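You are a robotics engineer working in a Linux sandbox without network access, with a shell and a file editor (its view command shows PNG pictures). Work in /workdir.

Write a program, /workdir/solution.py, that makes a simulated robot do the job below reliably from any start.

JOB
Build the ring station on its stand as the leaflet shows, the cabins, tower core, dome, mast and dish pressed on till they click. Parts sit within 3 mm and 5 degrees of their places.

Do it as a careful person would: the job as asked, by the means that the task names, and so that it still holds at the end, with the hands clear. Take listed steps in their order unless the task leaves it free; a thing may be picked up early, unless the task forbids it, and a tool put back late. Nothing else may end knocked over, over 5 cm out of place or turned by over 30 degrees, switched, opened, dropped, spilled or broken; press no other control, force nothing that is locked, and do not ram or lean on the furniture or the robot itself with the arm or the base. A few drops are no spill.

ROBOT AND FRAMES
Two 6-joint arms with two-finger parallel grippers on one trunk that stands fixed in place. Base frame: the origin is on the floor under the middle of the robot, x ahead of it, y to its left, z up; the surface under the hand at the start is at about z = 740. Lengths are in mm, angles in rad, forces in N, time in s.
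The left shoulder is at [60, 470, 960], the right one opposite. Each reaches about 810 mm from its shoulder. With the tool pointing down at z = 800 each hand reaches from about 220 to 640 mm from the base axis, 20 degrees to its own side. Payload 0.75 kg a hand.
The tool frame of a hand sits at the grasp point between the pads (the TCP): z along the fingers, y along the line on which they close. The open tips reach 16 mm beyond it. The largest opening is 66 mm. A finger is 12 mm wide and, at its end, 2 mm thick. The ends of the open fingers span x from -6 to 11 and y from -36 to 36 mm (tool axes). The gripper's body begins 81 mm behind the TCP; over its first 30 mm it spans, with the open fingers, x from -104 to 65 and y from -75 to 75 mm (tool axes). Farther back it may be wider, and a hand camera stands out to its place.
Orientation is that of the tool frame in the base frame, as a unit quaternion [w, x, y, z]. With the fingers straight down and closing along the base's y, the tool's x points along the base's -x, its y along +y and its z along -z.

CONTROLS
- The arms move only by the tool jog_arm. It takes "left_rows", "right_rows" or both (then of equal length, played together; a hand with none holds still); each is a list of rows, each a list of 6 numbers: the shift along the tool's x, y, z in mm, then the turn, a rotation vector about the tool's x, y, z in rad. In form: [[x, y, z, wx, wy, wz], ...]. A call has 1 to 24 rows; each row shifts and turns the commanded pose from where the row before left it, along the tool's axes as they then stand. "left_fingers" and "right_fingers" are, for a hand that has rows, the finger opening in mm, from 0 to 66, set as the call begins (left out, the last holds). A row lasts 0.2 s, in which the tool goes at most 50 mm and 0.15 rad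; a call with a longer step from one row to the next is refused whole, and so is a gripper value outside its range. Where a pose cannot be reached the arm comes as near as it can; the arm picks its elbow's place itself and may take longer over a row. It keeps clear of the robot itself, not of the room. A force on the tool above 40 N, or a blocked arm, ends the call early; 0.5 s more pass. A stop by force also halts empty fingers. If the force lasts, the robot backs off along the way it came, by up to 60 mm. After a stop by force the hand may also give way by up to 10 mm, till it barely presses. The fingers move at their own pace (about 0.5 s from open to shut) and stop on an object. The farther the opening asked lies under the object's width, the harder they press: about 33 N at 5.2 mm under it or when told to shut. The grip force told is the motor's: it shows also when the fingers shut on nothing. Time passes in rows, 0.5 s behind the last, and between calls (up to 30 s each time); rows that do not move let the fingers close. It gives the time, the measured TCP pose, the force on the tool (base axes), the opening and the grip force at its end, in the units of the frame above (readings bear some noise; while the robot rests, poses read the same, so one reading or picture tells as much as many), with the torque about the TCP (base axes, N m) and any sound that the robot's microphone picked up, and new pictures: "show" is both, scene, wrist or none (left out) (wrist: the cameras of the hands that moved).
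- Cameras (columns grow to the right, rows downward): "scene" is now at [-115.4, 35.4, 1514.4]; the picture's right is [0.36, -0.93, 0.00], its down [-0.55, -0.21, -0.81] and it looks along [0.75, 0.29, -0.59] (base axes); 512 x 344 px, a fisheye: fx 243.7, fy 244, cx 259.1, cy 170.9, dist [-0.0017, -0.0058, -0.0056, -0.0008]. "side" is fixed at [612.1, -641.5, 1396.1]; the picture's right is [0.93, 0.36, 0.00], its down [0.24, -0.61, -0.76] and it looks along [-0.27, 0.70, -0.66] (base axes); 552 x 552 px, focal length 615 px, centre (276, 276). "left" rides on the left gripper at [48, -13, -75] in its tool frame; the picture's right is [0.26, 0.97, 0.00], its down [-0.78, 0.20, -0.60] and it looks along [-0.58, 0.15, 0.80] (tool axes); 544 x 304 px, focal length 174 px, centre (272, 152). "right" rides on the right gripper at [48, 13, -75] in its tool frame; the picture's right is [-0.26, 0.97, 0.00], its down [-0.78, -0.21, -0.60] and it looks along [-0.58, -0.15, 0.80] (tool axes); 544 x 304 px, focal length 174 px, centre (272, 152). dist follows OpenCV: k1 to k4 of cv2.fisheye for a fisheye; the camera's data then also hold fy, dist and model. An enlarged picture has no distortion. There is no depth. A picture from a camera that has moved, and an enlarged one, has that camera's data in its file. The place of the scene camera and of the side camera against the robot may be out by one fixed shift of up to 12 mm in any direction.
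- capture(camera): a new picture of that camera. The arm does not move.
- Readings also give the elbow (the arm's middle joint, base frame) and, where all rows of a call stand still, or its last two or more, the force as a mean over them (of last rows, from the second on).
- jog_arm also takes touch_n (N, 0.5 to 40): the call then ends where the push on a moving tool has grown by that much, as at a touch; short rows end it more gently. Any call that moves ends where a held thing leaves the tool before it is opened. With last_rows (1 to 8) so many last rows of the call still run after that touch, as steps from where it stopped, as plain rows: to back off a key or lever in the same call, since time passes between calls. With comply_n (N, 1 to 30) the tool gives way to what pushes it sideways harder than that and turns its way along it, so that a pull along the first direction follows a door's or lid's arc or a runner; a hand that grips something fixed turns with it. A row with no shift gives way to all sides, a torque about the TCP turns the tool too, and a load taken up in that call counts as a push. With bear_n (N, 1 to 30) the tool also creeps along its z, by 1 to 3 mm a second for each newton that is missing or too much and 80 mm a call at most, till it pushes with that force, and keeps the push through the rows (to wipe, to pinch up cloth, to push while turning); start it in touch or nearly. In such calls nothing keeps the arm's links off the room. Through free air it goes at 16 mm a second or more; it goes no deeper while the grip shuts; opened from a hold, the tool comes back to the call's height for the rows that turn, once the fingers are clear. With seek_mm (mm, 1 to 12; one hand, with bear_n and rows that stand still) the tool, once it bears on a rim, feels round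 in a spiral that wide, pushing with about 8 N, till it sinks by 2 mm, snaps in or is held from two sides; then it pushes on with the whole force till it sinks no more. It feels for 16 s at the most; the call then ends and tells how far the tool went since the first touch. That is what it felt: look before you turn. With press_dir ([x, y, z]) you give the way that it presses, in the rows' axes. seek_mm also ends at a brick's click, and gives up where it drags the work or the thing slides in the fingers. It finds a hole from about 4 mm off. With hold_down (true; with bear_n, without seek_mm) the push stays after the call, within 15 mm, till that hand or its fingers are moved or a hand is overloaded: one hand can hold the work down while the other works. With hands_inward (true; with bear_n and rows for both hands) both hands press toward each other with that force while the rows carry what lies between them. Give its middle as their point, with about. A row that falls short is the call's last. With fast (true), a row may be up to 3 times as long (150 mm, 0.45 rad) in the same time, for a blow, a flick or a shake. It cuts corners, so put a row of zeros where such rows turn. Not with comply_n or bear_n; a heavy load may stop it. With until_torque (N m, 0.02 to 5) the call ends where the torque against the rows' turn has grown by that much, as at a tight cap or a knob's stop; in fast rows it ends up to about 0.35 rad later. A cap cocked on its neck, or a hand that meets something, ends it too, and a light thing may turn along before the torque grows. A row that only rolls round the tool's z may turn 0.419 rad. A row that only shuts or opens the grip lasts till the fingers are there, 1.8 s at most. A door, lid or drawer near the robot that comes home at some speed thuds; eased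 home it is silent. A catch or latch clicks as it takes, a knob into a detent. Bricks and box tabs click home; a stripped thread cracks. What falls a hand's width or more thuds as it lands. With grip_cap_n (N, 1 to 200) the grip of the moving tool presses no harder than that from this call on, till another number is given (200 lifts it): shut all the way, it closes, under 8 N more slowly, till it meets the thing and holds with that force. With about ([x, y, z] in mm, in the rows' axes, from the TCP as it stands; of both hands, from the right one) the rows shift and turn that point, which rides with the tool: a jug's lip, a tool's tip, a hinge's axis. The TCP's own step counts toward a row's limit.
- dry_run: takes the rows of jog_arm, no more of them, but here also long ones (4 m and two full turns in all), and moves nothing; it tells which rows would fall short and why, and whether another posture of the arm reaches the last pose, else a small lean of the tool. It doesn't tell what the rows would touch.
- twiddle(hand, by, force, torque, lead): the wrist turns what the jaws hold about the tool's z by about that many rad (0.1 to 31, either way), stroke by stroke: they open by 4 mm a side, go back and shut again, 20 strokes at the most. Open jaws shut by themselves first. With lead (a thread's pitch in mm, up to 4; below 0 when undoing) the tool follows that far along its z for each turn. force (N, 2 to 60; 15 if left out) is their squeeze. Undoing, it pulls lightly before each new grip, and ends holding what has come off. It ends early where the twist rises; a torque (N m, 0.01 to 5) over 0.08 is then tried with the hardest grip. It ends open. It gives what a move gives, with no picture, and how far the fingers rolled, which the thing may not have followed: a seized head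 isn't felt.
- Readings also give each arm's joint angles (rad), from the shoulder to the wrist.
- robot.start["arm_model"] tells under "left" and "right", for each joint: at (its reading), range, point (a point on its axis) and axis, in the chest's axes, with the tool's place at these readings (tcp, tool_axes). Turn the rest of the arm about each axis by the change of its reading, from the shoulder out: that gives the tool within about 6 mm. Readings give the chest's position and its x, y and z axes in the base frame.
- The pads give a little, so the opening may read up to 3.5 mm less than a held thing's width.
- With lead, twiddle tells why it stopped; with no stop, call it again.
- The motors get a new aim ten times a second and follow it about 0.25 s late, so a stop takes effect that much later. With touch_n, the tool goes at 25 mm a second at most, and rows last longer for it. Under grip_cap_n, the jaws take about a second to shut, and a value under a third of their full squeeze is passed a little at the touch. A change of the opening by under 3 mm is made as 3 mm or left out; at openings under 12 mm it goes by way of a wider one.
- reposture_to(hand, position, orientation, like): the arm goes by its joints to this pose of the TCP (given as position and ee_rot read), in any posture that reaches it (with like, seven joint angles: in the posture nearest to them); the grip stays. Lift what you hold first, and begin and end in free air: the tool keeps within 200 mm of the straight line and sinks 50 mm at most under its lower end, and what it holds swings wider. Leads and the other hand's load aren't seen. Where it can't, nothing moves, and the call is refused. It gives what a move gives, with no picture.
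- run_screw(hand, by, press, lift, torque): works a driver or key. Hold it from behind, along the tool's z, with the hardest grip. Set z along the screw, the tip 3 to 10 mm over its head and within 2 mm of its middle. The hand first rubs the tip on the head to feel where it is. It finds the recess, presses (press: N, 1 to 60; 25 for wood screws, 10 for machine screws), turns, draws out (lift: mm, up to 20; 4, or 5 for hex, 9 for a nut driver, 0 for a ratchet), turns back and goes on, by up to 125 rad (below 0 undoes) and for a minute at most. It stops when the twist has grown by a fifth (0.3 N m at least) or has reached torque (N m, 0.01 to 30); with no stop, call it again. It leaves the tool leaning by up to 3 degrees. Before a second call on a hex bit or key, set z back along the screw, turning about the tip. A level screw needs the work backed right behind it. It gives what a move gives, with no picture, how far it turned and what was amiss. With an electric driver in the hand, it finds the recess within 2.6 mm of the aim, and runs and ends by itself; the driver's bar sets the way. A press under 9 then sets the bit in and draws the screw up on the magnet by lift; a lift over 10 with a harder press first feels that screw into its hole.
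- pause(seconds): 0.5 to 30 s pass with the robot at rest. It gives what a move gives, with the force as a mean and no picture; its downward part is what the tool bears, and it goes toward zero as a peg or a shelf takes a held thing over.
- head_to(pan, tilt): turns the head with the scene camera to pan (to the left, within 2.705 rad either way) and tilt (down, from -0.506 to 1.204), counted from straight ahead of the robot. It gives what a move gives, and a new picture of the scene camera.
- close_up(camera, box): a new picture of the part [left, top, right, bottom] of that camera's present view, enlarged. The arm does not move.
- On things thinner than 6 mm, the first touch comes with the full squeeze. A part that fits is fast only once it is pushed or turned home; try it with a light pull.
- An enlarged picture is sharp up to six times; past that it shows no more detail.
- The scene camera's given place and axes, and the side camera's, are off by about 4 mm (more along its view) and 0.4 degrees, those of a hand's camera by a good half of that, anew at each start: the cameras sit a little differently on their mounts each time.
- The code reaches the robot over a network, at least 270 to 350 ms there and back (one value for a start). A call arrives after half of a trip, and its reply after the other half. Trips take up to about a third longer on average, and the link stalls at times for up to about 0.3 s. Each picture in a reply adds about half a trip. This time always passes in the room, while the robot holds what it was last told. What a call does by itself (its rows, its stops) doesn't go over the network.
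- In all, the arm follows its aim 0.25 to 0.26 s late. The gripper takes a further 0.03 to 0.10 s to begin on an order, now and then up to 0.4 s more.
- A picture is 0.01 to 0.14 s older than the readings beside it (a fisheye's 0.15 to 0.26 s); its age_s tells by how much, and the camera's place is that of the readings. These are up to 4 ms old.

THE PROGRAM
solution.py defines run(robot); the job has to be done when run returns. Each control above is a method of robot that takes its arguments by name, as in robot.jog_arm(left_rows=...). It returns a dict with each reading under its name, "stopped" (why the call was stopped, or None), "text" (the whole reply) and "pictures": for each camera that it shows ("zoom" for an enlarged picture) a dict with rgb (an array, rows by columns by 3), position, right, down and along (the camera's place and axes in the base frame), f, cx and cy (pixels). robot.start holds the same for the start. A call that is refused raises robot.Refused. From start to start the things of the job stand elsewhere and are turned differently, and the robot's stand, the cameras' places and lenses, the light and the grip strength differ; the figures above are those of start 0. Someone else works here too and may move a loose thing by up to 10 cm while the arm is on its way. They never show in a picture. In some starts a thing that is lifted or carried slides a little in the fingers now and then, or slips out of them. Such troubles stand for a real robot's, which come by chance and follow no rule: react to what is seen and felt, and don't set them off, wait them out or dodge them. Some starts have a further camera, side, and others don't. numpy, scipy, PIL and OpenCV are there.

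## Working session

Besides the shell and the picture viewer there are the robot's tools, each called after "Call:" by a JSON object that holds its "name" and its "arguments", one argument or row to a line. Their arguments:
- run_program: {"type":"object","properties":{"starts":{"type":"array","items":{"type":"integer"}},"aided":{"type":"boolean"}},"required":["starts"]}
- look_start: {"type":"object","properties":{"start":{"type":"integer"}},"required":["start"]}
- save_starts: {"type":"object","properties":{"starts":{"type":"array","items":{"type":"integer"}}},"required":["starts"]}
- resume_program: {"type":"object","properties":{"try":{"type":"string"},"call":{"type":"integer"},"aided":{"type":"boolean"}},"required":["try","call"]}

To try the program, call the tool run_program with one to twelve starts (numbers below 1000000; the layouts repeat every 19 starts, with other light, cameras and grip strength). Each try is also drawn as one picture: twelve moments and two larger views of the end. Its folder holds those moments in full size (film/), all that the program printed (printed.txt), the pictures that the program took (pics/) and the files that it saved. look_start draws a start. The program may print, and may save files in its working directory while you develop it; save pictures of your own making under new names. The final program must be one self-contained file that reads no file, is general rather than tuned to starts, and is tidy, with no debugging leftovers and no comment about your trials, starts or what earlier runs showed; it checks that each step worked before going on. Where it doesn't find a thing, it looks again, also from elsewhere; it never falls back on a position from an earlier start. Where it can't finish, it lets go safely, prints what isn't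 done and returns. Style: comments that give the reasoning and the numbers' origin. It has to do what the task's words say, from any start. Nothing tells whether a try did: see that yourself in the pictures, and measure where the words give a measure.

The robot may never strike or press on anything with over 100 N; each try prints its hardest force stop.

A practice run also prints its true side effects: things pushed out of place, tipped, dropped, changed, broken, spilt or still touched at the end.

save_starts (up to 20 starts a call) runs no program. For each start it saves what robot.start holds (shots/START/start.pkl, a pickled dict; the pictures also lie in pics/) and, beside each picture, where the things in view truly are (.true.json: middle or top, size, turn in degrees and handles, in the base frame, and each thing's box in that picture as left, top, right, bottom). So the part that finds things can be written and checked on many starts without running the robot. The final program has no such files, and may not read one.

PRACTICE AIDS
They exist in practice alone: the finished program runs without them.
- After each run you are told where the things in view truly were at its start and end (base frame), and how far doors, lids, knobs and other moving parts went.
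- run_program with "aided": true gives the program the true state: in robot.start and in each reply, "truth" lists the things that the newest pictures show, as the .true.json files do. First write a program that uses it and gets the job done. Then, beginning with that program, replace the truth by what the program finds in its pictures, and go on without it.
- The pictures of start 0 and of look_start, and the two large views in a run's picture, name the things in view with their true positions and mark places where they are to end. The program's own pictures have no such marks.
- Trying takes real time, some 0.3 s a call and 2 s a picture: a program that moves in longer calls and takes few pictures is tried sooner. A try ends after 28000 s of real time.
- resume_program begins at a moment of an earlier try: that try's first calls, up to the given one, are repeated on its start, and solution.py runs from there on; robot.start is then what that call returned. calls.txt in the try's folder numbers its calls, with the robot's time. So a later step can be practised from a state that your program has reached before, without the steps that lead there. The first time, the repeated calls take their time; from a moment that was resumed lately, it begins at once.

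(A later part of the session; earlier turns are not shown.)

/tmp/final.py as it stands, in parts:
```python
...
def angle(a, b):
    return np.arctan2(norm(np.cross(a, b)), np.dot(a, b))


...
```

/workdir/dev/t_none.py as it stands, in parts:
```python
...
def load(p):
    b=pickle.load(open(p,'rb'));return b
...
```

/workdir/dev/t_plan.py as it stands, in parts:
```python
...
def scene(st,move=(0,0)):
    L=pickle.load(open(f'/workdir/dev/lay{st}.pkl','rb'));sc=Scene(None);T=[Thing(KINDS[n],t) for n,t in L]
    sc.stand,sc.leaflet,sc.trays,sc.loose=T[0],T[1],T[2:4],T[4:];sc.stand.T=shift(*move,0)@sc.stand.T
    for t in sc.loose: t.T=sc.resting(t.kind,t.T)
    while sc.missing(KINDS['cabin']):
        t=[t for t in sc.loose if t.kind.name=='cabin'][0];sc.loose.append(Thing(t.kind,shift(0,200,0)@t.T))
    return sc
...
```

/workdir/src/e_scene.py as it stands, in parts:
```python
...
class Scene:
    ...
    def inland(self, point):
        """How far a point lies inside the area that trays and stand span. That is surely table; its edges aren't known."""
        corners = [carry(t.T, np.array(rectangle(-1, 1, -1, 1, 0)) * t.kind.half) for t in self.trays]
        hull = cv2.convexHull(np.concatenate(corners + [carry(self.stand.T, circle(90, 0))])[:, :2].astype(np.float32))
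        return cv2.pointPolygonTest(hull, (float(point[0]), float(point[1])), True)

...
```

```bash
cd /workdir; grep -n -E "#(67[7-9]|68[0-4]|699|70[0-4]|72[0-4]) " runs/048_start55/log.txt | grep -v placed | cut -c1-420; sed -n '676,684p' runs/048_start55/calls.txt; cat dev/rec.py
```

```text
323:1148.4 #677 station match 0.71 n 292 [ 0.08  1.84 -0.19  0.15 -0.22  0.35]
324:1148.4 #677 station match 0.75 n 294 [ 0.32 -0.23 -0.5   0.16  0.19 -0.01]
334:1148.4 #677 == checkpoint dome 10 cpu 99
335:1163.5 #682    > jog_arm {'right_fingers': 66.0} right hand out of reach, approached as far as the arm can: row 4 (row 4: the arm would meet the robot's body; short by 6.0 mm and 0.052 rad)
336:1163.5 #682 TROUBLE the right arm fell short
349:1208.5 #703    > jog_arm {'right_fingers': 66.0} right hand out of reach, approached as far as the arm can: row 4 (row 4: the arm would meet the robot's body; short by 12.0 mm and 0.122 rad)
350:1208.5 #703 TROUBLE the right arm fell short
363:1253.5 #723 inspect dome match 0.26 n 234 [-1.43 -9.87  0.13] tilt 100.0
676 1148.4 s reposture_to
677 1148.8 s close_up
678 1158.9 s jog_arm
679 1160.0 s jog_arm
680 1161.1 s reposture_to
681 1161.5 s close_up
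682 1163.5 s jog_arm
683 1166.2 s jog_arm
684 1167.4 s reposture_to
"""dev only: wraps the robot, logs calls to calls.log, keeps the last truth"""
import numpy as np, time, pickle, os
class Rec:
    def __init__(s,robot):
        s.r=robot;s.start=robot.start;s.Refused=robot.Refused;s.truth={};s.f=open('log.txt','a');s.t=0;s.n=0;s.take(robot.start)
    def take(s,r):
        if r.get('truth'): s.last_truth=r['truth']
        s.t=r.get('time_s',s.t)
    def say(s,*a):
        print('%6.1f #%d'%(s.t,s.n),*a,file=s.f,flush=True)
    def __getattr__(s,name):
        fn=getattr(s.r,name)
        def call(**k):
            r=fn(**k);s.n+=1;s.take(r)
            if name!='close_up':
                ex=[l for l in r['text'].split('\n') if not l.startswith(('left joints','right joints','left_','right_','time_s','chest','head pan')) and l.strip()]
                if ex: s.say('   >',name,{a:b for a,b in k.items() if 'rows' not in a and a!='show'},' / '.join(ex)[:400])
            return r
        return call
```

```bash
cd /workdir; ls runs/048_start55/dbg | grep -E "^(0723|007|006|0381|0377|037|038)" ; ls runs/048_start64/dbg | grep -E "^(07)" | grep jpg | tr '\n' ' '; cat mont.py
```

```text
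0062_eye.jpg
0062_eye.pkl
0071_scan.jpg
0071_scan.pkl
0079_scan.jpg
0079_scan.pkl
0373_placed.jpg
0373_placed.pkl
0373_station.jpg
0373_station.pkl
0377_inspect.jpg
0377_inspect.pkl
0381_second.jpg
0381_second.pkl
0723_inspect.jpg
0723_inspect.pkl
0702_station.jpg 0708_station.jpg 0722_placed.jpg 0722_station.jpg 0750_station.jpg 0754_inspect.jpg 0758_second.jpg 0784_station.jpg 0788_inspect.jpg import sys, cv2, numpy as np
def mont(files,out,cols=2,size=None):
    ims=[cv2.imread(f) if isinstance(f,str) else f for f in files]
    if size: ims=[cv2.resize(i,None,fx=size/max(i.shape[:2]),fy=size/max(i.shape[:2]),interpolation=cv2.INTER_AREA) for i in ims]
    h=max(i.shape[0] for i in ims); w=max(i.shape[1] for i in ims)
    rows=(len(ims)+cols-1)//cols
    M=np.zeros((rows*h,cols*w,3),np.uint8)
    for k,i in enumerate(ims):
        M[(k//cols)*h:(k//cols)*h+i.shape[0],(k%cols)*w:(k%cols)*w+i.shape[1]]=i
    cv2.imwrite(out,M)
if __name__=="__main__":
    mont(sys.argv[4:],sys.argv[1],int(sys.argv[2]),int(sys.argv[3]) or None)
```

```bash
cd /workdir; python3 mont.py /tmp/m55.png 2 800 runs/048_start55/dbg/0723_inspect.jpg runs/048_start55/dbg/0079_scan.jpg runs/048_start55/dbg/0381_second.jpg runs/048_start55/dbg/0377_inspect.jpg; python3 mont.py /tmp/m64.png 2 800 runs/048_start64/dbg/0754_inspect.jpg runs/048_start64/dbg/0758_second.jpg runs/048_start64/dbg/0788_inspect.jpg; ls -la /tmp/m55.png /tmp/m64.png
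```

```text
-rw-r--r-- 1 agent agent 1300358 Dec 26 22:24 /tmp/m55.png
-rw-r--r-- 1 agent agent 1174665 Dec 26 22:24 /tmp/m64.png
```

View /tmp/m55.png

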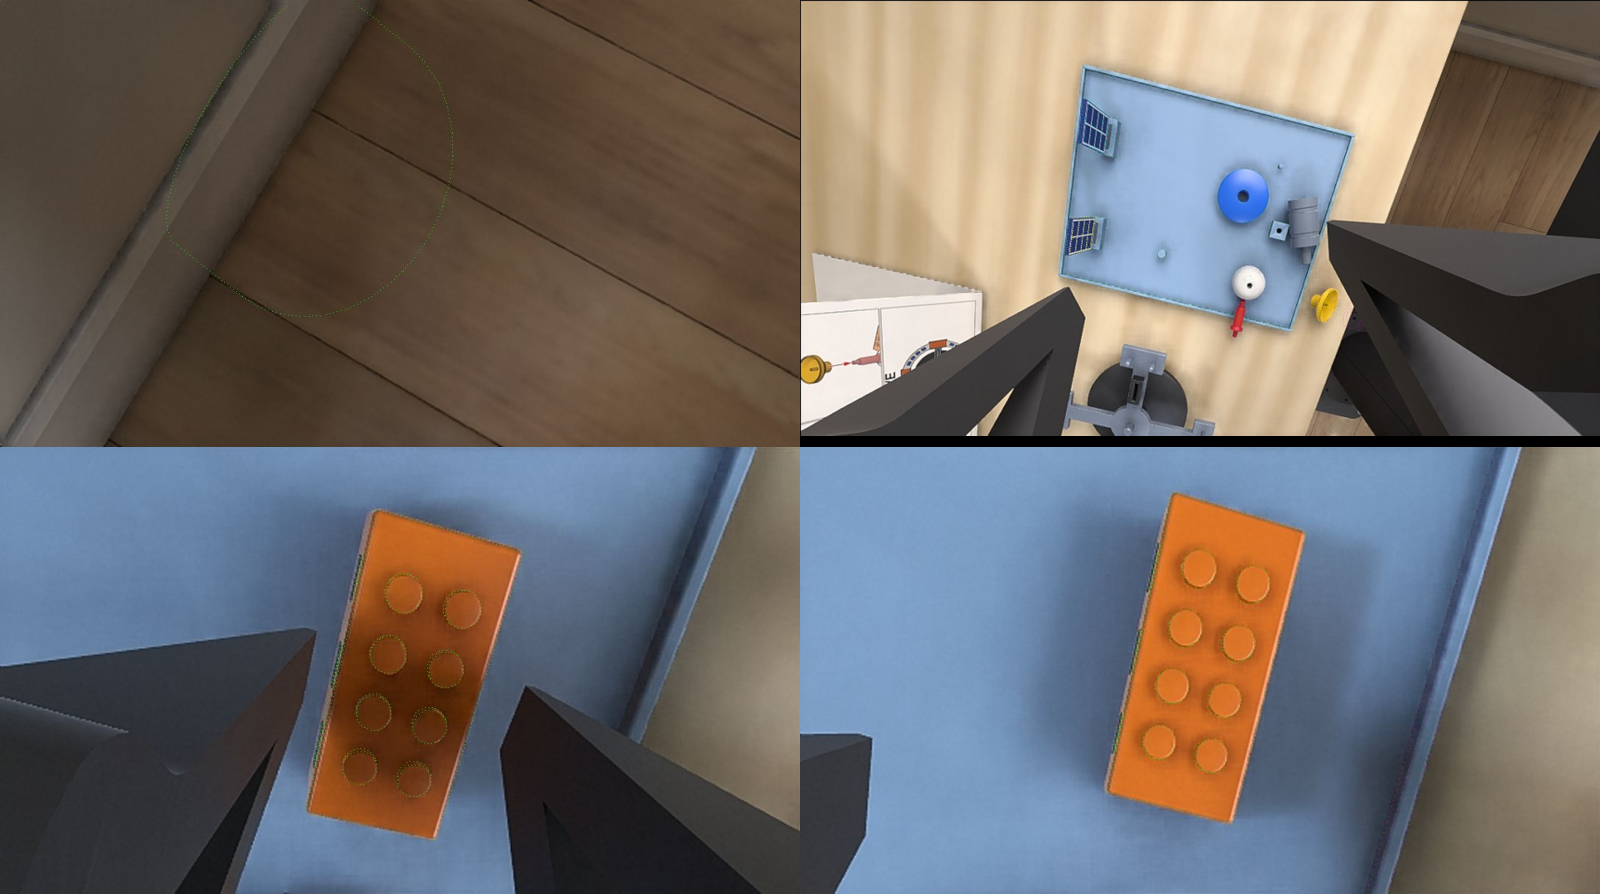

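View /tmp/m64.png

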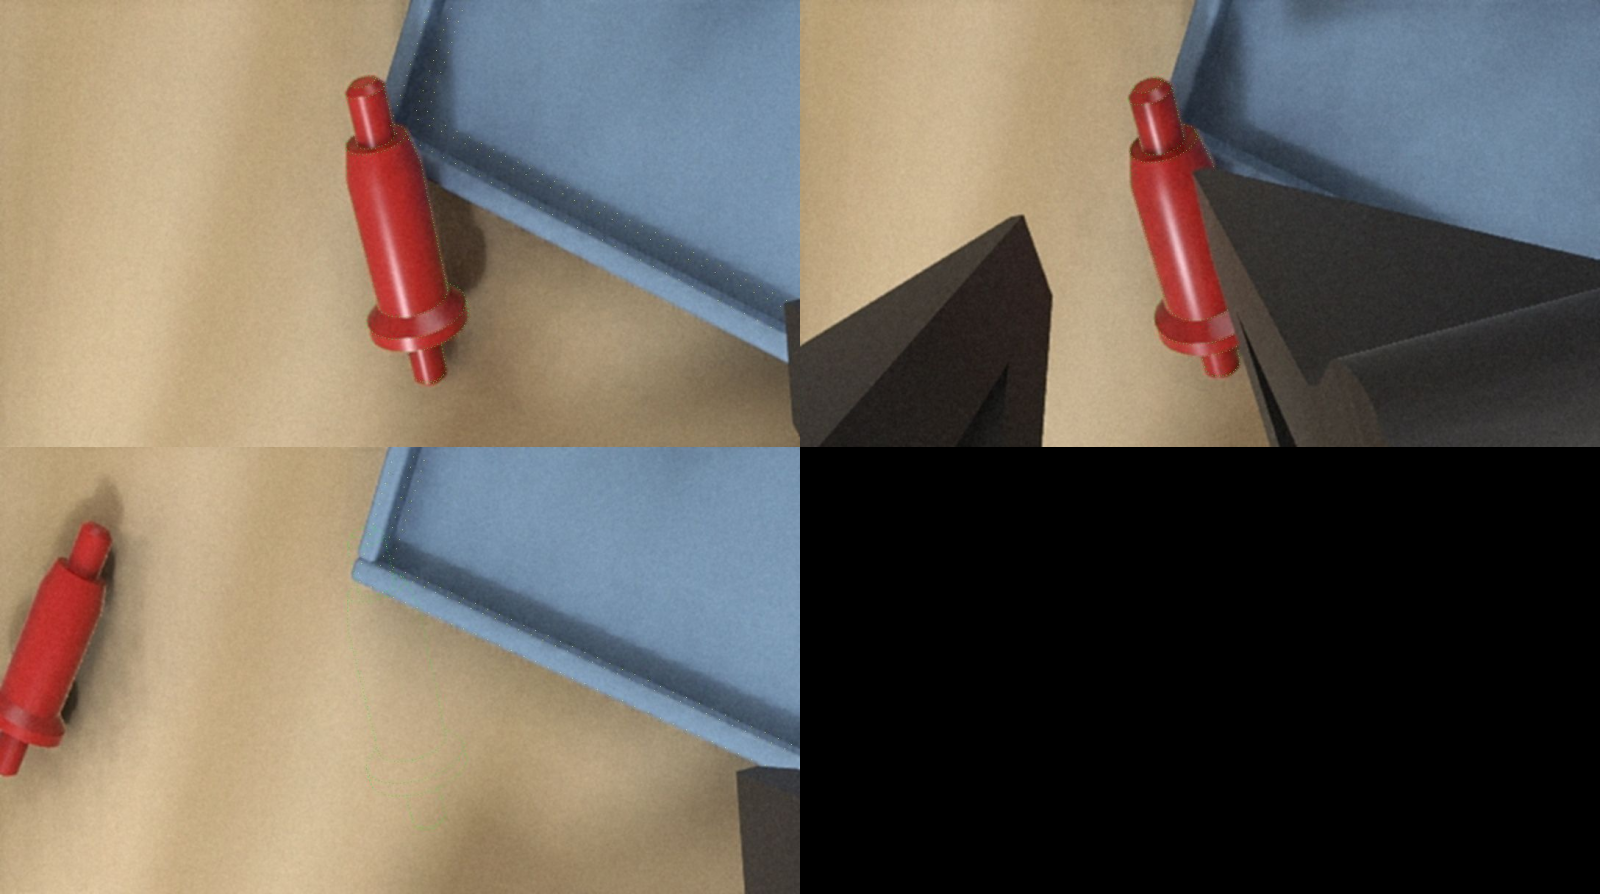

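```bash
cd /workdir/dev; cat > t_sc.py <<'E'
from dv import *
import devrun
from h_build import *
for f in sys.argv[1:]:
    b=pickle.load(open(f,'rb'));print(f)
    for t in b.scene.loose: print('  ',t.kind.name,np.round(t.centre),'merit %.2f'%t.merit,'tilt %.0f'%np.degrees(angle(t.T[:3,2],UP)),t.fallen,'inland %.0f'%b.scene.inland(t.centre))
    print('  phantoms',[(t.kind.name,np.round(t.centre)) for t in b.scene.phantoms])
E
python3 t_sc.py ../runs/048_start55/ck79.pkl ../runs/048_start55/ck677.pkl ../runs/048_start55/ck698.pkl ../runs/048_start55/ck719.pkl; cd ..; python3 lg.py 048_start55 0 80 'scan'; python3 lg.py 048_start64 720 800 '' | grep -v placed; cat dev/dv.py
```

```text
../runs/048_start55/ck79.pkl
   cabin [596. 113. 755.] merit 0.90 tilt 0 False inland 44
   cabin [532. 113. 755.] merit 0.89 tilt 0 False inland 108
   cabin [393. 149. 755.] merit 0.88 tilt 0 False inland 34
   cabin [467. 110. 755.] merit 0.86 tilt 0 False inland 107
   segment [481. 226. 750.] merit 0.96 tilt 0 False inland 84
   segment [598. 227. 750.] merit 0.93 tilt 0 False inland 41
   segment [426. 238. 750.] merit 0.91 tilt 0 False inland 68
   segment [539. 227. 750.] merit 0.95 tilt 0 False inland 83
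   deck [ 461. -313.  750.] merit 0.92 tilt 0 False inland 77
   mast [ 433. -192.  751.] merit 0.69 tilt 96 False inland 65
   panel [ 600. -244.  784.] merit 0.75 tilt 0 False inland 36
   panel [ 600. -334.  784.] merit 0.61 tilt 0 False inland 34
   dome [303. 190. 756.] merit 0.61 tilt 100 False inland -56
   core [ 290. -226.  754.] merit 0.61 tilt 90 False inland -78
   dish [ 352. -229.  751.] merit 0.80 tilt 52 False inland -17
  phantoms []
../runs/048_start55/ck677.pkl
   mast [ 433. -193.  751.] merit 0.69 tilt 96 False inland 64
   panel [ 598. -245.  784.] merit 0.75 tilt 0 False inland 38
   panel [ 601. -334.  784.] merit 0.61 tilt 0 False inland 34
   dish [ 352. -229.  751.] merit 0.80 tilt 52 False inland -17
   dome [ 233. -407.  756.] merit 0.60 tilt 100 False inland -142
  phantoms []
../runs/048_start55/ck698.pkl
   mast [ 433. -192.  751.] merit 0.69 tilt 96 False inland 67
   panel [ 598. -245.  784.] merit 0.75 tilt 0 False inland 36
   panel [ 598. -335.  784.] merit 0.61 tilt 0 False inland 34
   dish [ 350. -230.  751.] merit 0.80 tilt 52 False inland -17
   dome [ 232. -411.  756.] merit 0.64 tilt 100 False inland -140
  phantoms []
../runs/048_start55/ck719.pkl
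   mast [ 433. -192.  751.] merit 0.69 tilt 96 False inland 68
   panel [ 598. -245.  784.] merit 0.75 tilt 0 False inland 36
   panel [ 598. -335.  784.] merit 0.61 tilt 0 False inland 34
   dish [ 350. -230.  751.] merit 0.80 tilt 52 False inland -17
   dome [ 267. -393.  756.] merit 0.59 tilt 100 False inland -104
  phantoms []
71 scan 15 [('cabi', 0.9), ('cabi', 0.89), ('cabi', 0.88), ('cabi', 0.86), ('segm', 0.96), ('segm', 0.93), ('segm', 0.91), ('segm', 0.95), ('deck', 0.9), ('dish', 0.65), ('mast', 0.69), ('pane', 0.6), ('pane', 0.56), ('core', 0.57), 
79 scan 15 [('cabi', 0.9), ('cabi', 0.89), ('cabi', 0.88), ('cabi', 0.86), ('segm', 0.96), ('segm', 0.93), ('segm', 0.91), ('segm', 0.95), ('deck', 0.92), ('mast', 0.69), ('pane', 0.75), ('pane', 0.61), ('dome', 0.61), ('core', 0.61)
722 station match 0.79 n 226 [-0.19 0.07 -0.45 0.2 0.18 0.01]
722 == checkpoint mast 11 cpu 78
734 before
734 fallen [('mast', 0.66, array([624.45, -177.57, 751.29]), 63)] False
734 TROUBLE no hand can take the mast
750 station match 0.74 n 294 [0.34 -0.6 0.06 -0.04 -0.04 -0.44]
750 station match 0.71 n 292 [0.68 -1.34 -0.11 -0.14 -0.19 0.16]
750 == checkpoint mast 11 cpu 87
754 inspect mast match 0.77 n 341 [-0.41 0.21 0.1] tilt 67.7
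754 pick right mast cost 10.9 lean 28 width 9.6 skew [0. 0. 0.] [627.81 -182.33 750.93] 
758 second match 0.82 n 275 [0.05 -0.14 0.26]
762 at grasp [-1.67 -0.3 -2.82 -0.09 0.29 -0.29] [0.1 -0.9 5.8]
763 gripped 0.0
766 TROUBLE the mast was not caught
784 station match 0.74 n 290 [0.56 -0.67 -0.19 -0.03 -0.06 -0.52]
784 station match 0.74 n 299 [0.93 -1.12 -0. -0.08 -0.14 0.11]
784 == checkpoint mast 11 cpu 95
788 inspect mast match 0.02 n 329 [-0.53 0.1 -0.16] tilt 67.8
  File "/workdir/dev/devrun.py", line 73, in run
    else: b.build();b.finish();print(b.undone());R.say('undone',b.undone())
          ~~~~~~~^^
  File "/workdir/src/h_build.py", line 604, in build
    if not self.advance():
           ~~~~~~~~~~~~^^
  File "/workdir/src/h_build.py", line 571, in advance
    self.fetch(things)
    ~~~~~~~~~~^^^^^^^^
  File "/workdir/src/h_build.py", line 586, in fetch
    plan = self.approach(plan)
  File "/workdir/src/h_build.py", line 110, in approach
    self.inspect(arm, thing)
    ~~~~~~~~~~~~^^^^^^^^^^^^
  File "/workdir/src/h_build.py", line 87, in inspect
    self.search_around(thing.centre)
    ~~~~~~~~~~~~~~~~~~^^^^^^^^^^^^^^
  File "/workdir/src/g_job.py", line 136, in search_around
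    say('before', keep=(views, scene, point))    #DEBUG
    ~~~^^^^^^^^^^^^^^^^^^^^^^^^^^^^^^^^^^^^^^
  File "/workdir/dev/devrun.py", line 28, in say
    pickle.dump((vs,sc,pt,R.__dict__.get('last_truth')),open('dbg/%04d_%s.pkl'%(R.n,a[0]),'wb'));sc.robot=r
    ~~~~~~~~~~~^^^^^^^^^^^^^^^^^^^^^^^^^^^^^^^^^^^^^^^^^^^^^^^^^^^^^^^^^^^^^^^^^^^^^^^^^^^^^^^^^
TypeError: cannot pickle 'TextIOWrapper' instances

import sys,pickle,time,os
os.environ.setdefault('OMP_NUM_THREADS','1');os.environ.setdefault('OPENBLAS_NUM_THREADS','1')
sys.path[:0]=['/workdir/src','/workdir']
from c_vis import *
import mont
np.set_printoptions(precision=2,suppress=True,linewidth=200)
NAME={'station stand':'stand','ring segment':'segment','cabin':'cabin','tower core':'core','deck ring':'deck','dome':'dome','mast':'mast','radar dish':'dish','solar panel':'panel'}
def draw(view,items,up=1,most=900):
    I=cv2.resize(view.rgb[...,::-1],None,fx=up,fy=up,interpolation=cv2.INTER_CUBIC).copy()
    for k,(shape,T) in enumerate(items):
        c=Contour(shape,T,view,most)
        for x,y in (c.u+.5)*up: I[int(y),int(x)]=[(0,255,0),(255,0,255),(0,255,255),(255,255,0)][k%4]
    return I
def nominal(h):
    sg=1 if h=='right' else -1
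    R=np.array([[-.257*sg,-.776,-.576],[.966,-.206*sg,-.153*sg],[0,-.596,.803]]);return pose(Rotation.from_matrix(R).as_matrix(),[47.65,12.7*sg,-74.8])
def truth_poses(t):
    k=NAME[t['name']];y=rad(t['yaw']);c=shift(*t['centre'])
    if k=='stand': return [shift(*t['centre'][:2],740)@about_z(y)]
    if k=='segment': return [c@about_z(y+np.pi/2)@shift(8,0,-5)]
    if k=='cabin': return [c@about_z(y+np.pi/2)@shift(0,0,-9)]
    h=t['size'][2]
    if t['tilt']>30: return [c@about_z(y+j*np.pi/12)@about_y(rad(t['tilt']))@shift(0,0,-h/2) for j in (range(24) if k=='mast' else (0,6,12,18))]
    return [c@about_z(y)@shift(0,0,-h/2)]
def compare(things,TT,off=(0,0,0)):
    out=[]
    for t in TT:
        k=NAME[t['name']];c=np.array(t['centre'])
        C=[x for x in things if x.kind.name==k]
        if k=='stand': continue
        if not C: out.append(k+' MISSING');continue
        x=min(C,key=lambda x:norm(x.centre-c));d=x.centre+off-c;tilt=np.degrees(np.arccos(x.T[2,2]))
        out.append('%s %.2f d%.0f z%.0f t%.0f%s'%(k[:3],getattr(x,'merit',0),norm(d[:2]),d[2],tilt-t['tilt'],' BAD' if norm(d)>7 or abs(tilt-t['tilt'])>15 else ''))
    return '|'.join(out)
```

```bash
cd /workdir/dev; ls; ls ../shots | tr '\n' ' '; cat fake.py | head -80; sed -n 1,140p ../src/c_vis.py
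```

```text
__pycache__
base0.py
base1.py
build.py
calib_fit.py
calib_obs.py
chk.py
col.py
collect.py
devrun.py
dims.py
dims2.py
dv.py
ed.py
fake.py
final_v1.py
fit0.py
geo.py
kin.py
kp.py
lag.py
lag2.py
lay0.pkl
lay1.pkl
lay2.pkl
lay3.pkl
lay4.pkl
lay5.pkl
lay6.pkl
lay7.pkl
lay8.pkl
lay9.pkl
models.py
plot.py
presses.py
rec.py
t_dbg.py
t_dbg2.py
t_eye.py
t_fail.py
t_far.py
t_far2.py
t_fit.py
t_flip2.py
t_hp.py
t_mos.py
t_none.py
t_none2.py
t_pan.py
t_panel.py
t_panel2.py
t_panel3.py
t_plan.py
t_press.py
t_press2.py
t_press3.py
t_press4.py
t_sc.py
t_st.py
t_st2.py
t_stand.py
t_sur.py
t_tilt.py
t_tilt2.py
t_tilt3.py
t_tray.py
0 1 2 3 4 5 6 7 8 9 """dev only: a crude stand-in for the robot that catches Python errors. No physics; Fit is replaced by the identity."""
from dv import *
import devrun, h_build, g_job, e_scene, c_vis, d_arm
from h_build import *
from t_plan import scene, FR
class F:
    Refused=ValueError
    def __init__(s):
        s.start=FR.start;s.A={n:Arm(FR,n) for n in('left','right')};s.T={n:a.forward(a.q) for n,a in s.A.items()};s.o=dict(left=66,right=66);s.t=0;s.b=None
    def rep(s):
        r=dict(stopped=None,text='heard: snap' if np.random.rand()<.1 else '',time_s=s.t)
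        for n,a in s.A.items():
            q=a.inverse(s.T[n]);q=q+a.lag(q).mean(0)
            r.update({n+'_joint angles':np.insert(q,2,0),n+'_position':a.forward(q)[:3,3],n+'_opening':s.o[n],n+'_wrist_force':[0,0,0],n+'_wrist_torque':[0,0,0],n+'_gripper_force':0})
        return r
    def jog_arm(s,**k):
        for n in s.A:
            rows=k.get(n+'_rows',[]);assert len(rows)<=24
            for row in rows:
                assert norm(row[:3])<=50 and norm(row[3:])<=.15,row
                s.T[n]=nudge(s.T[n],row);s.t+=.2
            if n+'_fingers' in k: s.o[n]=k[n+'_fingers'] or s.o[n]-2*PLAY
        s.t+=.85;return s.rep()
    def reposture_to(s,hand,position,orientation,like):
        s.T[hand]=pose(Rotation.from_quat(np.roll(orientation,-1)).as_matrix(),position);s.t+=1.05;return s.rep()
    def pause(s,seconds): return s.rep()
    def close_up(s,camera,box):
        a=s.A[camera];q=a.inverse(s.T[camera]);C=a.forward(q+a.lag(q).mean(0))@a.eye_read;s.t+=.5;k=544/(box[2]-box[0])
        return dict(pictures=dict(zoom=dict(rgb=np.zeros((304,544,3),np.uint8),f=174*k,cx=(272-box[0])*k,cy=(152-box[1])*k,right=C[:3,0],down=C[:3,1],along=C[:3,2],position=C[:3,3])),text='')
def init(self,shape,views,prior,cov,start=None,first=0):
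    self.T,self.cov,self.match,self.rim,self.count,self.score=prior,cov/100,.9,.9,200,1
Fit.__init__=init;c_vis.sweep=lambda shape,T,view,reach:(1,T)
def survey(self,*a): pass
st=int(sys.argv[1])
def first(self):
    s=scene(st);self.stand,self.leaflet,self.trays,self.loose=s.stand,s.leaflet,s.trays,s.loose
Scene.first_survey=first;Scene.find_parts=survey;Scene.survey=survey;Scene.stand_seen=lambda s:s.stand.T
os.system('rm -rf /tmp/fake;mkdir /tmp/fake');sc=scene(st);scene=lambda st:sc;os.chdir('/tmp/fake');devrun.KEEP=False;devrun.draw=lambda *a:np.zeros((2,2,3),np.uint8)
sys.path.insert(0,'/workdir');import solution
devrun.run(F(),hook=solution.hook if len(sys.argv)>3 else None,stop=lambda b,n:len(b.scene.built)>=int(sys.argv[2]))
from b_models import *

# ---------------------------------------------------------------------------------------------
# Fitting a known solid to pictures by its edges
# ---------------------------------------------------------------------------------------------


class View:
    """An undistorted picture, its lens, and where its camera stood."""

    def __init__(self, data):
        self.rgb = data['rgb']
        self.h, self.w = self.rgb.shape[:2]
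        self.f, self.c = float(data['f']), np.array([data['cx'], data['cy']], float) - .5
        R = Rotation.from_matrix(np.c_[data['right'], data['down'], data['along']]).as_matrix()
        self.camera = pose(R, data['position'])
        self.cover = np.zeros((0, 3, 3))       # triangles (camera frame) that may hide what is fitted
        self.kept = {}

    def variant(self, camera=None, cover=()):
        """The same picture, with its camera given in another frame or with more things in the way."""
        v = object.__new__(View)
        v.__dict__.update(self.__dict__)
        v.camera = self.camera if camera is None else camera
        v.cover = np.concatenate([self.cover] + [carry(inv(v.camera) @ T, shape.tris) for shape, T in cover])
        return v

    def with_picture(self, rgb, f, c):
        v = self.variant()
        v.rgb, (v.h, v.w), v.f, v.c, v.kept = rgb, rgb.shape[:2], f, c, {}
        return v

    def shrunk(self, k):
        return self.with_picture(cv2.resize(self.rgb, None, fx=k, fy=k, interpolation=cv2.INTER_AREA),
                                 self.f * k, (self.c + .5) * k - .5)

    def around(self, point, radius):
        """The piece of the picture that shows everything within radius mm of a point."""
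        r = radius * self.f / norm(point - self.camera[:3, 3]) + 12
        u = self.project(point)
        lo = np.clip(u - r, 0, (self.w - 24, self.h - 24)).astype(int)
        hi = np.maximum(u + r, lo + 24).astype(int)
        return self.with_picture(self.rgb[lo[1]:hi[1], lo[0]:hi[0]], self.f, self.c - lo)

    def pixel(self, C):
        return C[..., :2] / np.maximum(C[..., 2:], 1.) * self.f + self.c

    def project(self, P):
        return self.pixel(carry(inv(self.camera), P))

    def on_level(self, uv, z):
        """The points at height z that these pixels show."""
        uv = np.asarray(uv, float)
        ray = np.concatenate([(uv - self.c) / self.f, np.ones_like(uv[..., :1])], -1) @ self.camera[:3, :3].T
        return self.camera[:3, 3] + ray * (z - self.camera[2, 3]) / ray[..., 2:]

    def mask(self, tris):
        """The pixels that these triangles (camera frame) cover."""
        mask = np.zeros((self.h, self.w), np.uint8)
        for corners in self.pixel(tris[tris[:, :, 2].min(1) > 1]):
            cv2.fillConvexPoly(mask, np.round(corners * 8).astype(np.int32), 1, shift=3)
        return mask

    def silhouette(self, shape, T):
        return self.mask(carry(inv(self.camera) @ T, shape.tris))

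    def shows(self, points):
        """The share of these points that is in the picture and not covered."""
        C = carry(inv(self.camera), points)
        u = self.pixel(C)
        inside = (u > 0).all(1) & (u < (self.w, self.h)).all(1) & (C[:, 2] > 5)
        inside[inside] = self.rgb[u[inside, 1].astype(int), u[inside, 0].astype(int)].any(1)       # a mosaic's gaps are black
        return (~hidden(C[inside], self.cover)).sum() / len(C)

    def once(self, key, make):
        if key not in self.kept:
            self.kept[key] = make()

    def slopes(self, blur):
        def make():
            I = cv2.GaussianBlur(self.rgb.astype(np.float32), (0, 0), blur)
            level = cv2.blur(I, (int(20 * blur),) * 2) + 40      # contrast counts alike in light and shade
            return [cv2.Sobel(I, cv2.CV_32F, a, 1 - a, scale=1 / 8) / level for a in (1, 0)]
        return self.once(('slopes', blur), make)

    def chroma(self):
        def make():
            L = np.log(cv2.GaussianBlur(self.rgb.astype(np.float32), (0, 0), 1) + 8)
            return L[..., 0] - L[..., 2], L[..., 1] - (L[..., 0] + L[..., 2]) / 2
        return self.once('chroma', make)

    def likeness(self, paint):
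        """For each pixel, from 0 to 1, how well it has that colour."""
        def make():
            (a, b), (a0, b0, da, db) = self.chroma(), TINTS[paint]
            return 1 / (1 + (((a - a0) / da) ** 2 + ((b - b0) / db) ** 2) ** 2)
        return self.once(('likeness', paint), make)

    def edge_map(self, paint, way):
        """At a quarter of the size: how much there is an edge with that colour behind it.

        way counts the edge's outward normal in sixteenths of a turn; from 16 on, either side will do."""
        def plain():
            gx, gy = self.slopes(1.5)
            g = norm(gx * c + gy * s, axis=2) - 1.5 * norm(gy * c - gx * s, axis=2)
            return np.maximum(g, 0) / (np.maximum(g, 0) + .02)

        def make():
            g = self.once(('plain', way % 8), plain)
            if paint:
                like = self.likeness(paint)
                g = g * (.25 + .75 * np.max([np.roll(like, (round(d * s), round(d * c)), (0, 1))
                                             for d in ((3,) if way < 16 else (3, -3))], 0))
            g = cv2.dilate(g.astype(np.float32), np.ones((6, 6)))
            return cv2.resize(g, (self.w // 4, self.h // 4), interpolation=cv2.INTER_AREA)
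        c, s = np.float32([np.cos(way * PI / 8), np.sin(way * PI / 8)])
        return self.once(('map', paint, way), make)


def hidden(P, tris):
    """Which of the points (camera frame) lie behind one of the triangles."""
    out = np.zeros(len(P), bool)
    N = np.cross(tris[:, 1] - tris[:, 0], tris[:, 2] - tris[:, 0])
    D = (N * tris[:, 0]).sum(1)
    keep = (D < -1e-9) & (tris[:, :, 2].min(1) > 1)
    tris, N, D = tris[keep], N[keep], D[keep]
    uv = (P[:, :2] / P[:, 2:]).astype(np.float32)
    tv = (tris[:, :, :2] / tris[:, :, 2:]).astype(np.float32)
    lo, hi = tv.min(1), tv.max(1)
    i, j = np.nonzero((uv[:, :1] >= lo[:, 0]) & (uv[:, :1] <= hi[:, 0]) &
                      (uv[:, 1:] >= lo[:, 1]) & (uv[:, 1:] <= hi[:, 1]))
    a = tv[j] - uv[i, None]
    b = np.roll(a, -1, 1)
    inside = (a[..., 0] * b[..., 1] - a[..., 1] * b[..., 0] <= 0).all(1)
    i, j = i[inside], j[inside]
    out[i[((N[j] * P[i]).sum(1) - D[j]) / norm(N[j], axis=1) < -.1]] = True
    return out
```

```bash
cd /workdir/dev; cat t_sur.py; ls ../runs/048_start55/pics | head -20; ls ../runs/048_start55/pics | wc -l; ls ../runs | tr '\n' ' '; df -h /workdir | tail -1; sed -n 140,298p ../src/c_vis.py
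```

```text
from dv import *
from e_scene import *
import showtruth; os.chdir('/workdir')
class Fake:
    def __init__(s,L): s.L=[e for e in L if e['tag']=='survey'];s.head=[e for e in L if e['name']=='head_to'][0]['pics'];s.i=0
    def head_to(s,**k): return dict(pictures=s.head)
    def close_up(s,**k): s.i+=1;return dict(pictures=s.L[(s.i-1)%6]['pics'])
if __name__=='__main__':
  for st in map(int,sys.argv[1:]):
    t0=time.time();sc=Scene(Fake(pickle.load(open(f'runs/007_start{st}/log.pkl','rb'))));sc.first_survey();TT=showtruth.truth(st)
    W=truth_poses([t for t in TT if t['name']=='station stand'][0])[0];off=W[:3,3]-sc.stand.T[:3,3]
    print(st,'%.0fs'%(time.time()-t0),off,len(sc.trays),sc.leaflet is not None,compare(sc.loose,TT,off),flush=True)
    pickle.dump(([(t.kind.name,shift(*off)@t.T) for t in [sc.stand,sc.leaflet]+sc.trays+sc.loose]),open(f'/workdir/dev/lay{st}.pkl','wb'))
000_left.json
000_left.png
000_right.json
000_right.png
000_scene.json
000_scene.png
000_side.json
000_side.png
006_scene.json
006_scene.png
007_zoom.json
007_zoom.png
008_zoom.json
008_zoom.png
009_zoom.json
009_zoom.png
010_zoom.json
010_zoom.png
011_zoom.json
011_zoom.png
372
002_start0 003_start0 004_start0 005_start1 005_start4 005_start8 006_start0 006_start3 006_start8 007_start0 007_start1 007_start2 007_start3 007_start4 007_start5 007_start6 007_start7 007_start8 007_start9 008_start1 009_start1 010_start2 011_start2 012_start2 013_start0 014_start3 014_start4 015_start0 016_start0 017_start0 017_start3 017_start6 017_start8 018_start8 019_start8 020_start8 021_start8 022_start2 022_start4 022_start5 022_start6 022_start8 022_start9 023_start5 024_start1 024_start3 024_start4 024_start6 024_start7 024_start8 025_start1 025_start4 025_start5 025_start6 025_start7 025_start9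 026_start2 026_start3 026_start4 026_start6 026_start7 026_start9 027_start0 027_start1 027_start3 027_start5 027_start8 028_start19 028_start23 029_start23 030_start23 031_start19 032_start19 033_start19 034_start0 035_start0 036_start0 037_start22 037_start24 037_start25 037_start26 038_start10 038_start11 038_start12 038_start13 038_start14 038_start15 038_start16 038_start17 038_start18 039_start29 040_start29 041_start29 042_start30 042_start31 042_start32 042_start33 042_start34 042_start35 042_start36 042_start37 043_start35 044_start15 044_start30 044_start31 044_start32 044_start37 045_start51 045_start54 046_start38 046_start39 046_start40 046_start41 046_start42 046_start43 046_start44 046_start45 046_start46 046_start47 046_start48 046_start50 047_start40 048_start49 048_start52 048_start53 048_start55 048_start56 048_start59 048_start60 048_start62 048_start64 048_start69 048_start70 048_start73 /dev/vda        252G   17G   65G  21% /

class Contour:
    """Points along the edges that a view should show of a shape at T."""

    def __init__(self, shape, T, view, most=500):
        self.view, self.T = view, inv(view.camera) @ T
        R = self.T[:3, :3]
        E = carry(self.T, shape.ends)
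        front = (shape.normals @ R.T * E.mean(1)[:, None]).sum(2) < 0
        outline = front[:, 0] != front[:, 1]
        uv = view.pixel(E)
        use = np.nonzero((outline | shape.sharp & front.any(1)) & (E[:, :, 2].min(1) > 5) &
                         (uv.max(1) > 0).all(1) & (uv.min(1) < (view.w, view.h)).all(1))[0]
        run = np.r_[0, np.cumsum(np.minimum(norm(uv[use, 1] - uv[use, 0], axis=1), 2000))]
        s = np.arange(1, run[-1], max(2.5, run[-1] / most))
        k = np.searchsorted(run, s, 'right') - 1
        e, t = use[k], (s - run[k]) / (run[k + 1] - run[k])
        D = shape.ends[e, 1] - shape.ends[e, 0]
        P = shape.ends[e, 0] + t[:, None] * D
        C = carry(self.T, P)
        u = view.pixel(C)
        ok = (u > 3).all(1) & (u < (view.w - 4, view.h - 4)).all(1)
        ok[ok] = ~hidden(C[ok], np.r_[carry(self.T, shape.tris), view.cover])
        self.share = ok.mean() if len(ok) else 0.
        e, D, self.P, self.C, self.u = e[ok], D[ok], P[ok], C[ok], u[ok]
        self.edge, self.part = e, t[ok]
        self.outline, self.paint = outline[e], shape.paint[e]
        d = unit(view.pixel(self.C + .01 * unit(D) @ R.T) - self.u)
        n = np.c_[-d[:, 1], d[:, 0]]
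        outward = view.pixel(self.C + .01 * shape.normals[e].sum(1) @ R.T) - self.u
        self.n = n * np.where((outward * n).sum(1, keepdims=True) < 0, -1, 1)

    def pull(self):
        """How the points move along their normals (pixels) with a nudge of the shape."""
        z = self.C[:, 2:]
        g = np.c_[self.n, -(self.n * self.C[:, :2]).sum(1, keepdims=True) / z] * self.view.f / z @ self.T[:3, :3]
        return np.c_[g, np.cross(self.P, g)]

    def steps(self, reach, blur):
        """The colour steps that lie on the normals: the offsets searched, and each step's place and strength."""
        step = blur / 2
        t = np.arange(-np.ceil(reach / step) - 1, np.ceil(reach / step) + 2) * step
        line = self.u[:, None] + t[:, None] * self.n[:, None]
        along = np.c_[self.n[:, 1], -self.n[:, 0]][:, None]
        X, Y = (sum(sample(g, line + s * blur * along) for s in (-1.5, 0, 1.5)) / 3 for g in self.view.slopes(blur))
        nx, ny = self.n.T[:, :, None, None]
        g, skew = norm(X * nx + Y * ny, axis=2), norm(X * ny - Y * nx, axis=2)
        a, b, c = g[:, :-2], g[:, 1:-1], g[:, 2:]
        peak = (b > a) & (b >= c)
        place = t[1:-1] + step * .5 * (a - c) / np.minimum(a - 2 * b + c, -1e-9) * peak
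        strength = np.maximum(b - 2 * skew[:, 1:-1], 0) * blur * peak
        strength = strength / (strength + .02) * (strength > .005)
        # Glare can take a part's colour away, so the wrong colour inside only weakens an outline.
        for paint in set(self.paint) - {0}:
            i = (self.paint == paint) & self.outline
            if i.any():
                inside = line[i, 1:-1] - (1 + 1.5 * blur) * self.n[i, None]
                strength[i] *= .4 + .6 * sample(self.view.likeness(paint), inside)
        return t[1:-1], place, strength


def sample(image, uv):
    return cv2.remap(image, uv.astype(np.float32), None, cv2.INTER_LINEAR)


def sweep(shape, T, view, reach):
    """Slides the shape's picture by up to reach pixels; gives the best match's score and pose."""
    c = Contour(shape, T, view, 300)
    if len(c.u) < 10:
        return 0., T
    r = int(reach / 4) + 1
    ways = np.round(np.arctan2(c.n[:, 1], c.n[:, 0]) / (PI / 8)).astype(int) % 16
    ways = np.where(c.outline, ways, 16 + ways % 8)
    maps = {key: np.pad(view.edge_map(*key), r + 1) for key in set(zip(c.paint, ways))}
    S = np.zeros((2 * r + 1, 2 * r + 1), np.float32)
    for (x, y), paint, way in zip((c.u // 4).astype(int) + 1, c.paint, ways):
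        S += maps[paint, way][y:y + 2 * r + 1, x:x + 2 * r + 1]
    y, x = np.unravel_index(S.argmax(), S.shape)
    middle = c.C.mean(0)
    move = np.array([x - r, y - r, 0]) * 4 / view.f * middle[2]
    return S.max() / (len(c.u) + 10), shift(*view.camera[:3, :3] @ move) @ T


class Fit:
    """The pose of a shape that best explains some views, beginning at start and drawn toward prior.

    T is the pose and cov its covariance; match is the share of the expected edges that were found,
    and rim that share for the outline alone."""

    # Search length (pixels), blur, number of starts, and the widths within which edges count.
    ROUNDS = [(20, 2., 24, (7, 5, 3.5, 2.5)), (12, 1.4, 24, (3.5, 2.5, 1.7)), (7, 1., 16, (2, 1.4, 1)), (4, 1., 1, (1, .8))]

    def __init__(self, shape, views, prior, cov, start=None, first=0):
        self.T, self.cov = prior if start is None else start, cov
        self.match = self.rim = self.count = self.score = 0
        dice = np.random.default_rng(0)
        for reach, blur, starts, widths in self.ROUNDS[first:]:
            seen = [c for c in (Contour(shape, self.T, v) for v in views) if len(c.u) >= 8]
            if not seen:
                self.match = self.rim = 0
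                return
            J = np.concatenate([c.pull() for c in seen])
            found = [c.steps(reach, blur) for c in seen]
            t, place, strength = found[0][0], *(np.concatenate([f[k] for f in found]) for k in (1, 2))
            # Neighbouring points err alike, so a view counts as 40 points, each good to
            # 0.3 pixel in the picture and 0.12 mm in the model.
            worth = np.concatenate([np.full(len(c.u), min(1, 40 / len(c.u))) for c in seen])
            noise = .3 ** 2 + np.concatenate([.12 * c.view.f / c.C[:, 2] for c in seen]) ** 2
            JJ = (J[:, :, None] * J[:, None]).reshape(-1, 36)
            W, home, rows = inv(cov), apart(self.T, prior), np.arange(len(J))
            X = dice.multivariate_normal(np.zeros(6), inv(W + JJ.mean(0).reshape(6, 6) * 40 / reach ** 2), starts)
            X[0] = 0
            for w in widths:
                bell = np.exp(-.5 * (np.subtract.outer(t, t) / w) ** 2)
                L = strength ** 2 @ bell
                target = (strength ** 2 * place) @ bell / (L + 1e-12)
                for _ in range(5):
                    k = np.clip(np.round((X @ J.T - t[0]) / (t[1] - t[0])).astype(int), 0, len(t) - 1)
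                    like = L[rows, k]
                    weight = like / (like + .05) * worth / (noise + w * w / 9)
                    H = (weight @ JJ).reshape(-1, 6, 6) + W
                    X = np.linalg.solve(H, ((weight * target[rows, k]) @ J + W @ home)[..., None])[..., 0]
            score = 4 * np.log1p(like / .05) @ worth - .5 * np.einsum('ki,ij,kj->k', X - home, W, X - home)
            best = score.argmax()
            self.T, self.cov, self.score = nudge(self.T, X[best]), inv(H[best]), score[best]
            near = np.abs(place - (J @ X[best])[:, None]) < .7 + np.sqrt(noise)[:, None]
            hit, outline = np.minimum((strength * near).max(1) * 2.5, 1), np.concatenate([c.outline for c in seen])
            self.match, self.rim, self.count = hit.mean(), hit[outline].sum() / (outline.sum() + 1), len(J)


def locate(shape, view, T, cov, mm, turns=(0,)):
    """The best fit within about mm of T, trying it turned about the vertical by each of turns."""
    middle = carry(T, shape.ends.mean((0, 1)))
    reach = min(mm * view.f / norm(middle - view.camera[:3, 3]), 300)
    tries = [sweep(shape, shift(*middle) @ about_z(a) @ shift(*-middle) @ T, view, reach) for a in turns]
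    fits = []
    for _, found in sorted(tries, key=lambda t: -t[0])[:3]:
        # The sweep keeps the distance; sliding along the line of sight restores the height instead.
        there = carry(found @ inv(T), middle)
        found = shift(*np.clip(view.on_level(view.project(there), middle[2]) - there, -mm, mm)) @ found
        fits.append(Fit(shape, [view], found, cov))
    return max(fits, key=lambda f: f.score)


def mosaic(views, f):
    """One large view, of focal length f, from enlarged pictures that one camera took without moving."""
    corners = np.array([(np.array(p) - v.c) / v.f * f for v in views for p in ((0, 0), (v.w - 1, v.h - 1))])
    c = -corners.min(0)
    size = tuple((corners.max(0) + c).astype(int))
    total, weight = 0, 1e-6
    for v in views:
        k = f / v.f
        A = np.c_[np.eye(2) * k, c - k * v.c]
        # Each picture has its own exposure; a wide blend keeps the seams from looking like edges.
        rim = np.minimum.outer(*(np.minimum(np.arange(n), np.arange(n)[::-1]) for n in (v.h, v.w))).astype(np.float32)
        w = cv2.warpAffine(rim, A, size)[..., None] ** 2
        rgb = cv2.GaussianBlur(v.rgb, (0, 0), .4 / k) if k < .7 else v.rgb
        total, weight = total + w * cv2.warpAffine(rgb, A, size, flags=cv2.INTER_CUBIC), weight + w
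    return views[0].with_picture((total / weight).astype(np.uint8), f, c)
```

Call:
{"name": "save_starts", "arguments": {
  "starts": [10,11,12,13,14,15,16,17,18]
}}

```text
shots/10: start.pkl, pics/000_scene.true.json, pics/000_right.true.json, pics/000_left.true.json, pics/000_side.true.json
shots/11: start.pkl, pics/000_scene.true.json, pics/000_right.true.json, pics/000_left.true.json, pics/000_side.true.json
shots/12: start.pkl, pics/000_scene.true.json, pics/000_right.true.json, pics/000_left.true.json, pics/000_side.true.json
shots/13: start.pkl, pics/000_scene.true.json, pics/000_right.true.json, pics/000_left.true.json, pics/000_side.true.json
shots/14: start.pkl, pics/000_scene.true.json, pics/000_right.true.json, pics/000_left.true.json, pics/000_side.true.json
shots/15: start.pkl, pics/000_scene.true.json, pics/000_right.true.json, pics/000_left.true.json, pics/000_side.true.json
shots/16: start.pkl, pics/000_scene.true.json, pics/000_right.true.json, pics/000_left.true.json, pics/000_side.true.json
shots/17: start.pkl, pics/000_scene.true.json, pics/000_right.true.json, pics/000_left.true.json, pics/000_side.true.json
shots/18: start.pkl, pics/000_scene.true.json, pics/000_right.true.json, pics/000_left.true.json, pics/000_side.true.json
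```

```bash
cd /workdir; cat showtruth.py; cat runs/048_start55/pics/007_zoom.json; ls runs/048_start55/pics | sed -n 9,30p | tr '\n' ' '; head -12 runs/048_start55/calls.txt
```

```text
import json,glob,sys
def truth(s):
    T={}
    for f in sorted(glob.glob(f'shots/{s}/pics/*.true.json')):
        for t in json.load(open(f))['things']:
            T[(t['name'],tuple(t['centre']))]=t
    return [T[k] for k in sorted(T)]
if __name__=="__main__":
  for s in sys.argv[1:]:
    print('start',s, len(glob.glob(f'shots/{s}/pics/*side.png')))
    last=None; line=''
    for t in truth(s):
        if t['name']!=last: line+=('\n' if t['name'] in('ring segment','cabin','deck ring','solar panel','station stand') else '')+'  '+t['name'][:9]+':'
        last=t['name']
        line+=' (%d %d %d y%d t%d)'%(*t['centre'],t['yaw'],t['tilt'])
    print(line[1:])
{"position": [-123.5, -4.2, 1489.5], "right": [-0.0504, -0.9987, 0.0], "down": [-0.7835, 0.0396, -0.6202], "along": [0.6194, -0.0313, -0.7845], "f": 995.2, "cx": 628.3, "cy": 122.7, "age_s": 0.237}006_scene.json 006_scene.png 007_zoom.json 007_zoom.png 008_zoom.json 008_zoom.png 009_zoom.json 009_zoom.png 010_zoom.json 010_zoom.png 011_zoom.json 011_zoom.png 012_zoom.json 012_zoom.png 013_zoom.json 013_zoom.png 019_zoom.json 019_zoom.png 023_zoom.json 023_zoom.png 027_zoom.json 027_zoom.png 1 4.2 s jog_arm
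2 5.3 s reposture_to
3 8.6 s jog_arm
4 9.8 s reposture_to
5 11.5 s head_to
6 12.3 s close_up
7 12.9 s close_up
8 13.5 s close_up
9 14.1 s close_up
10 14.6 s close_up
11 15.2 s close_up
12 26.5 s close_up
```

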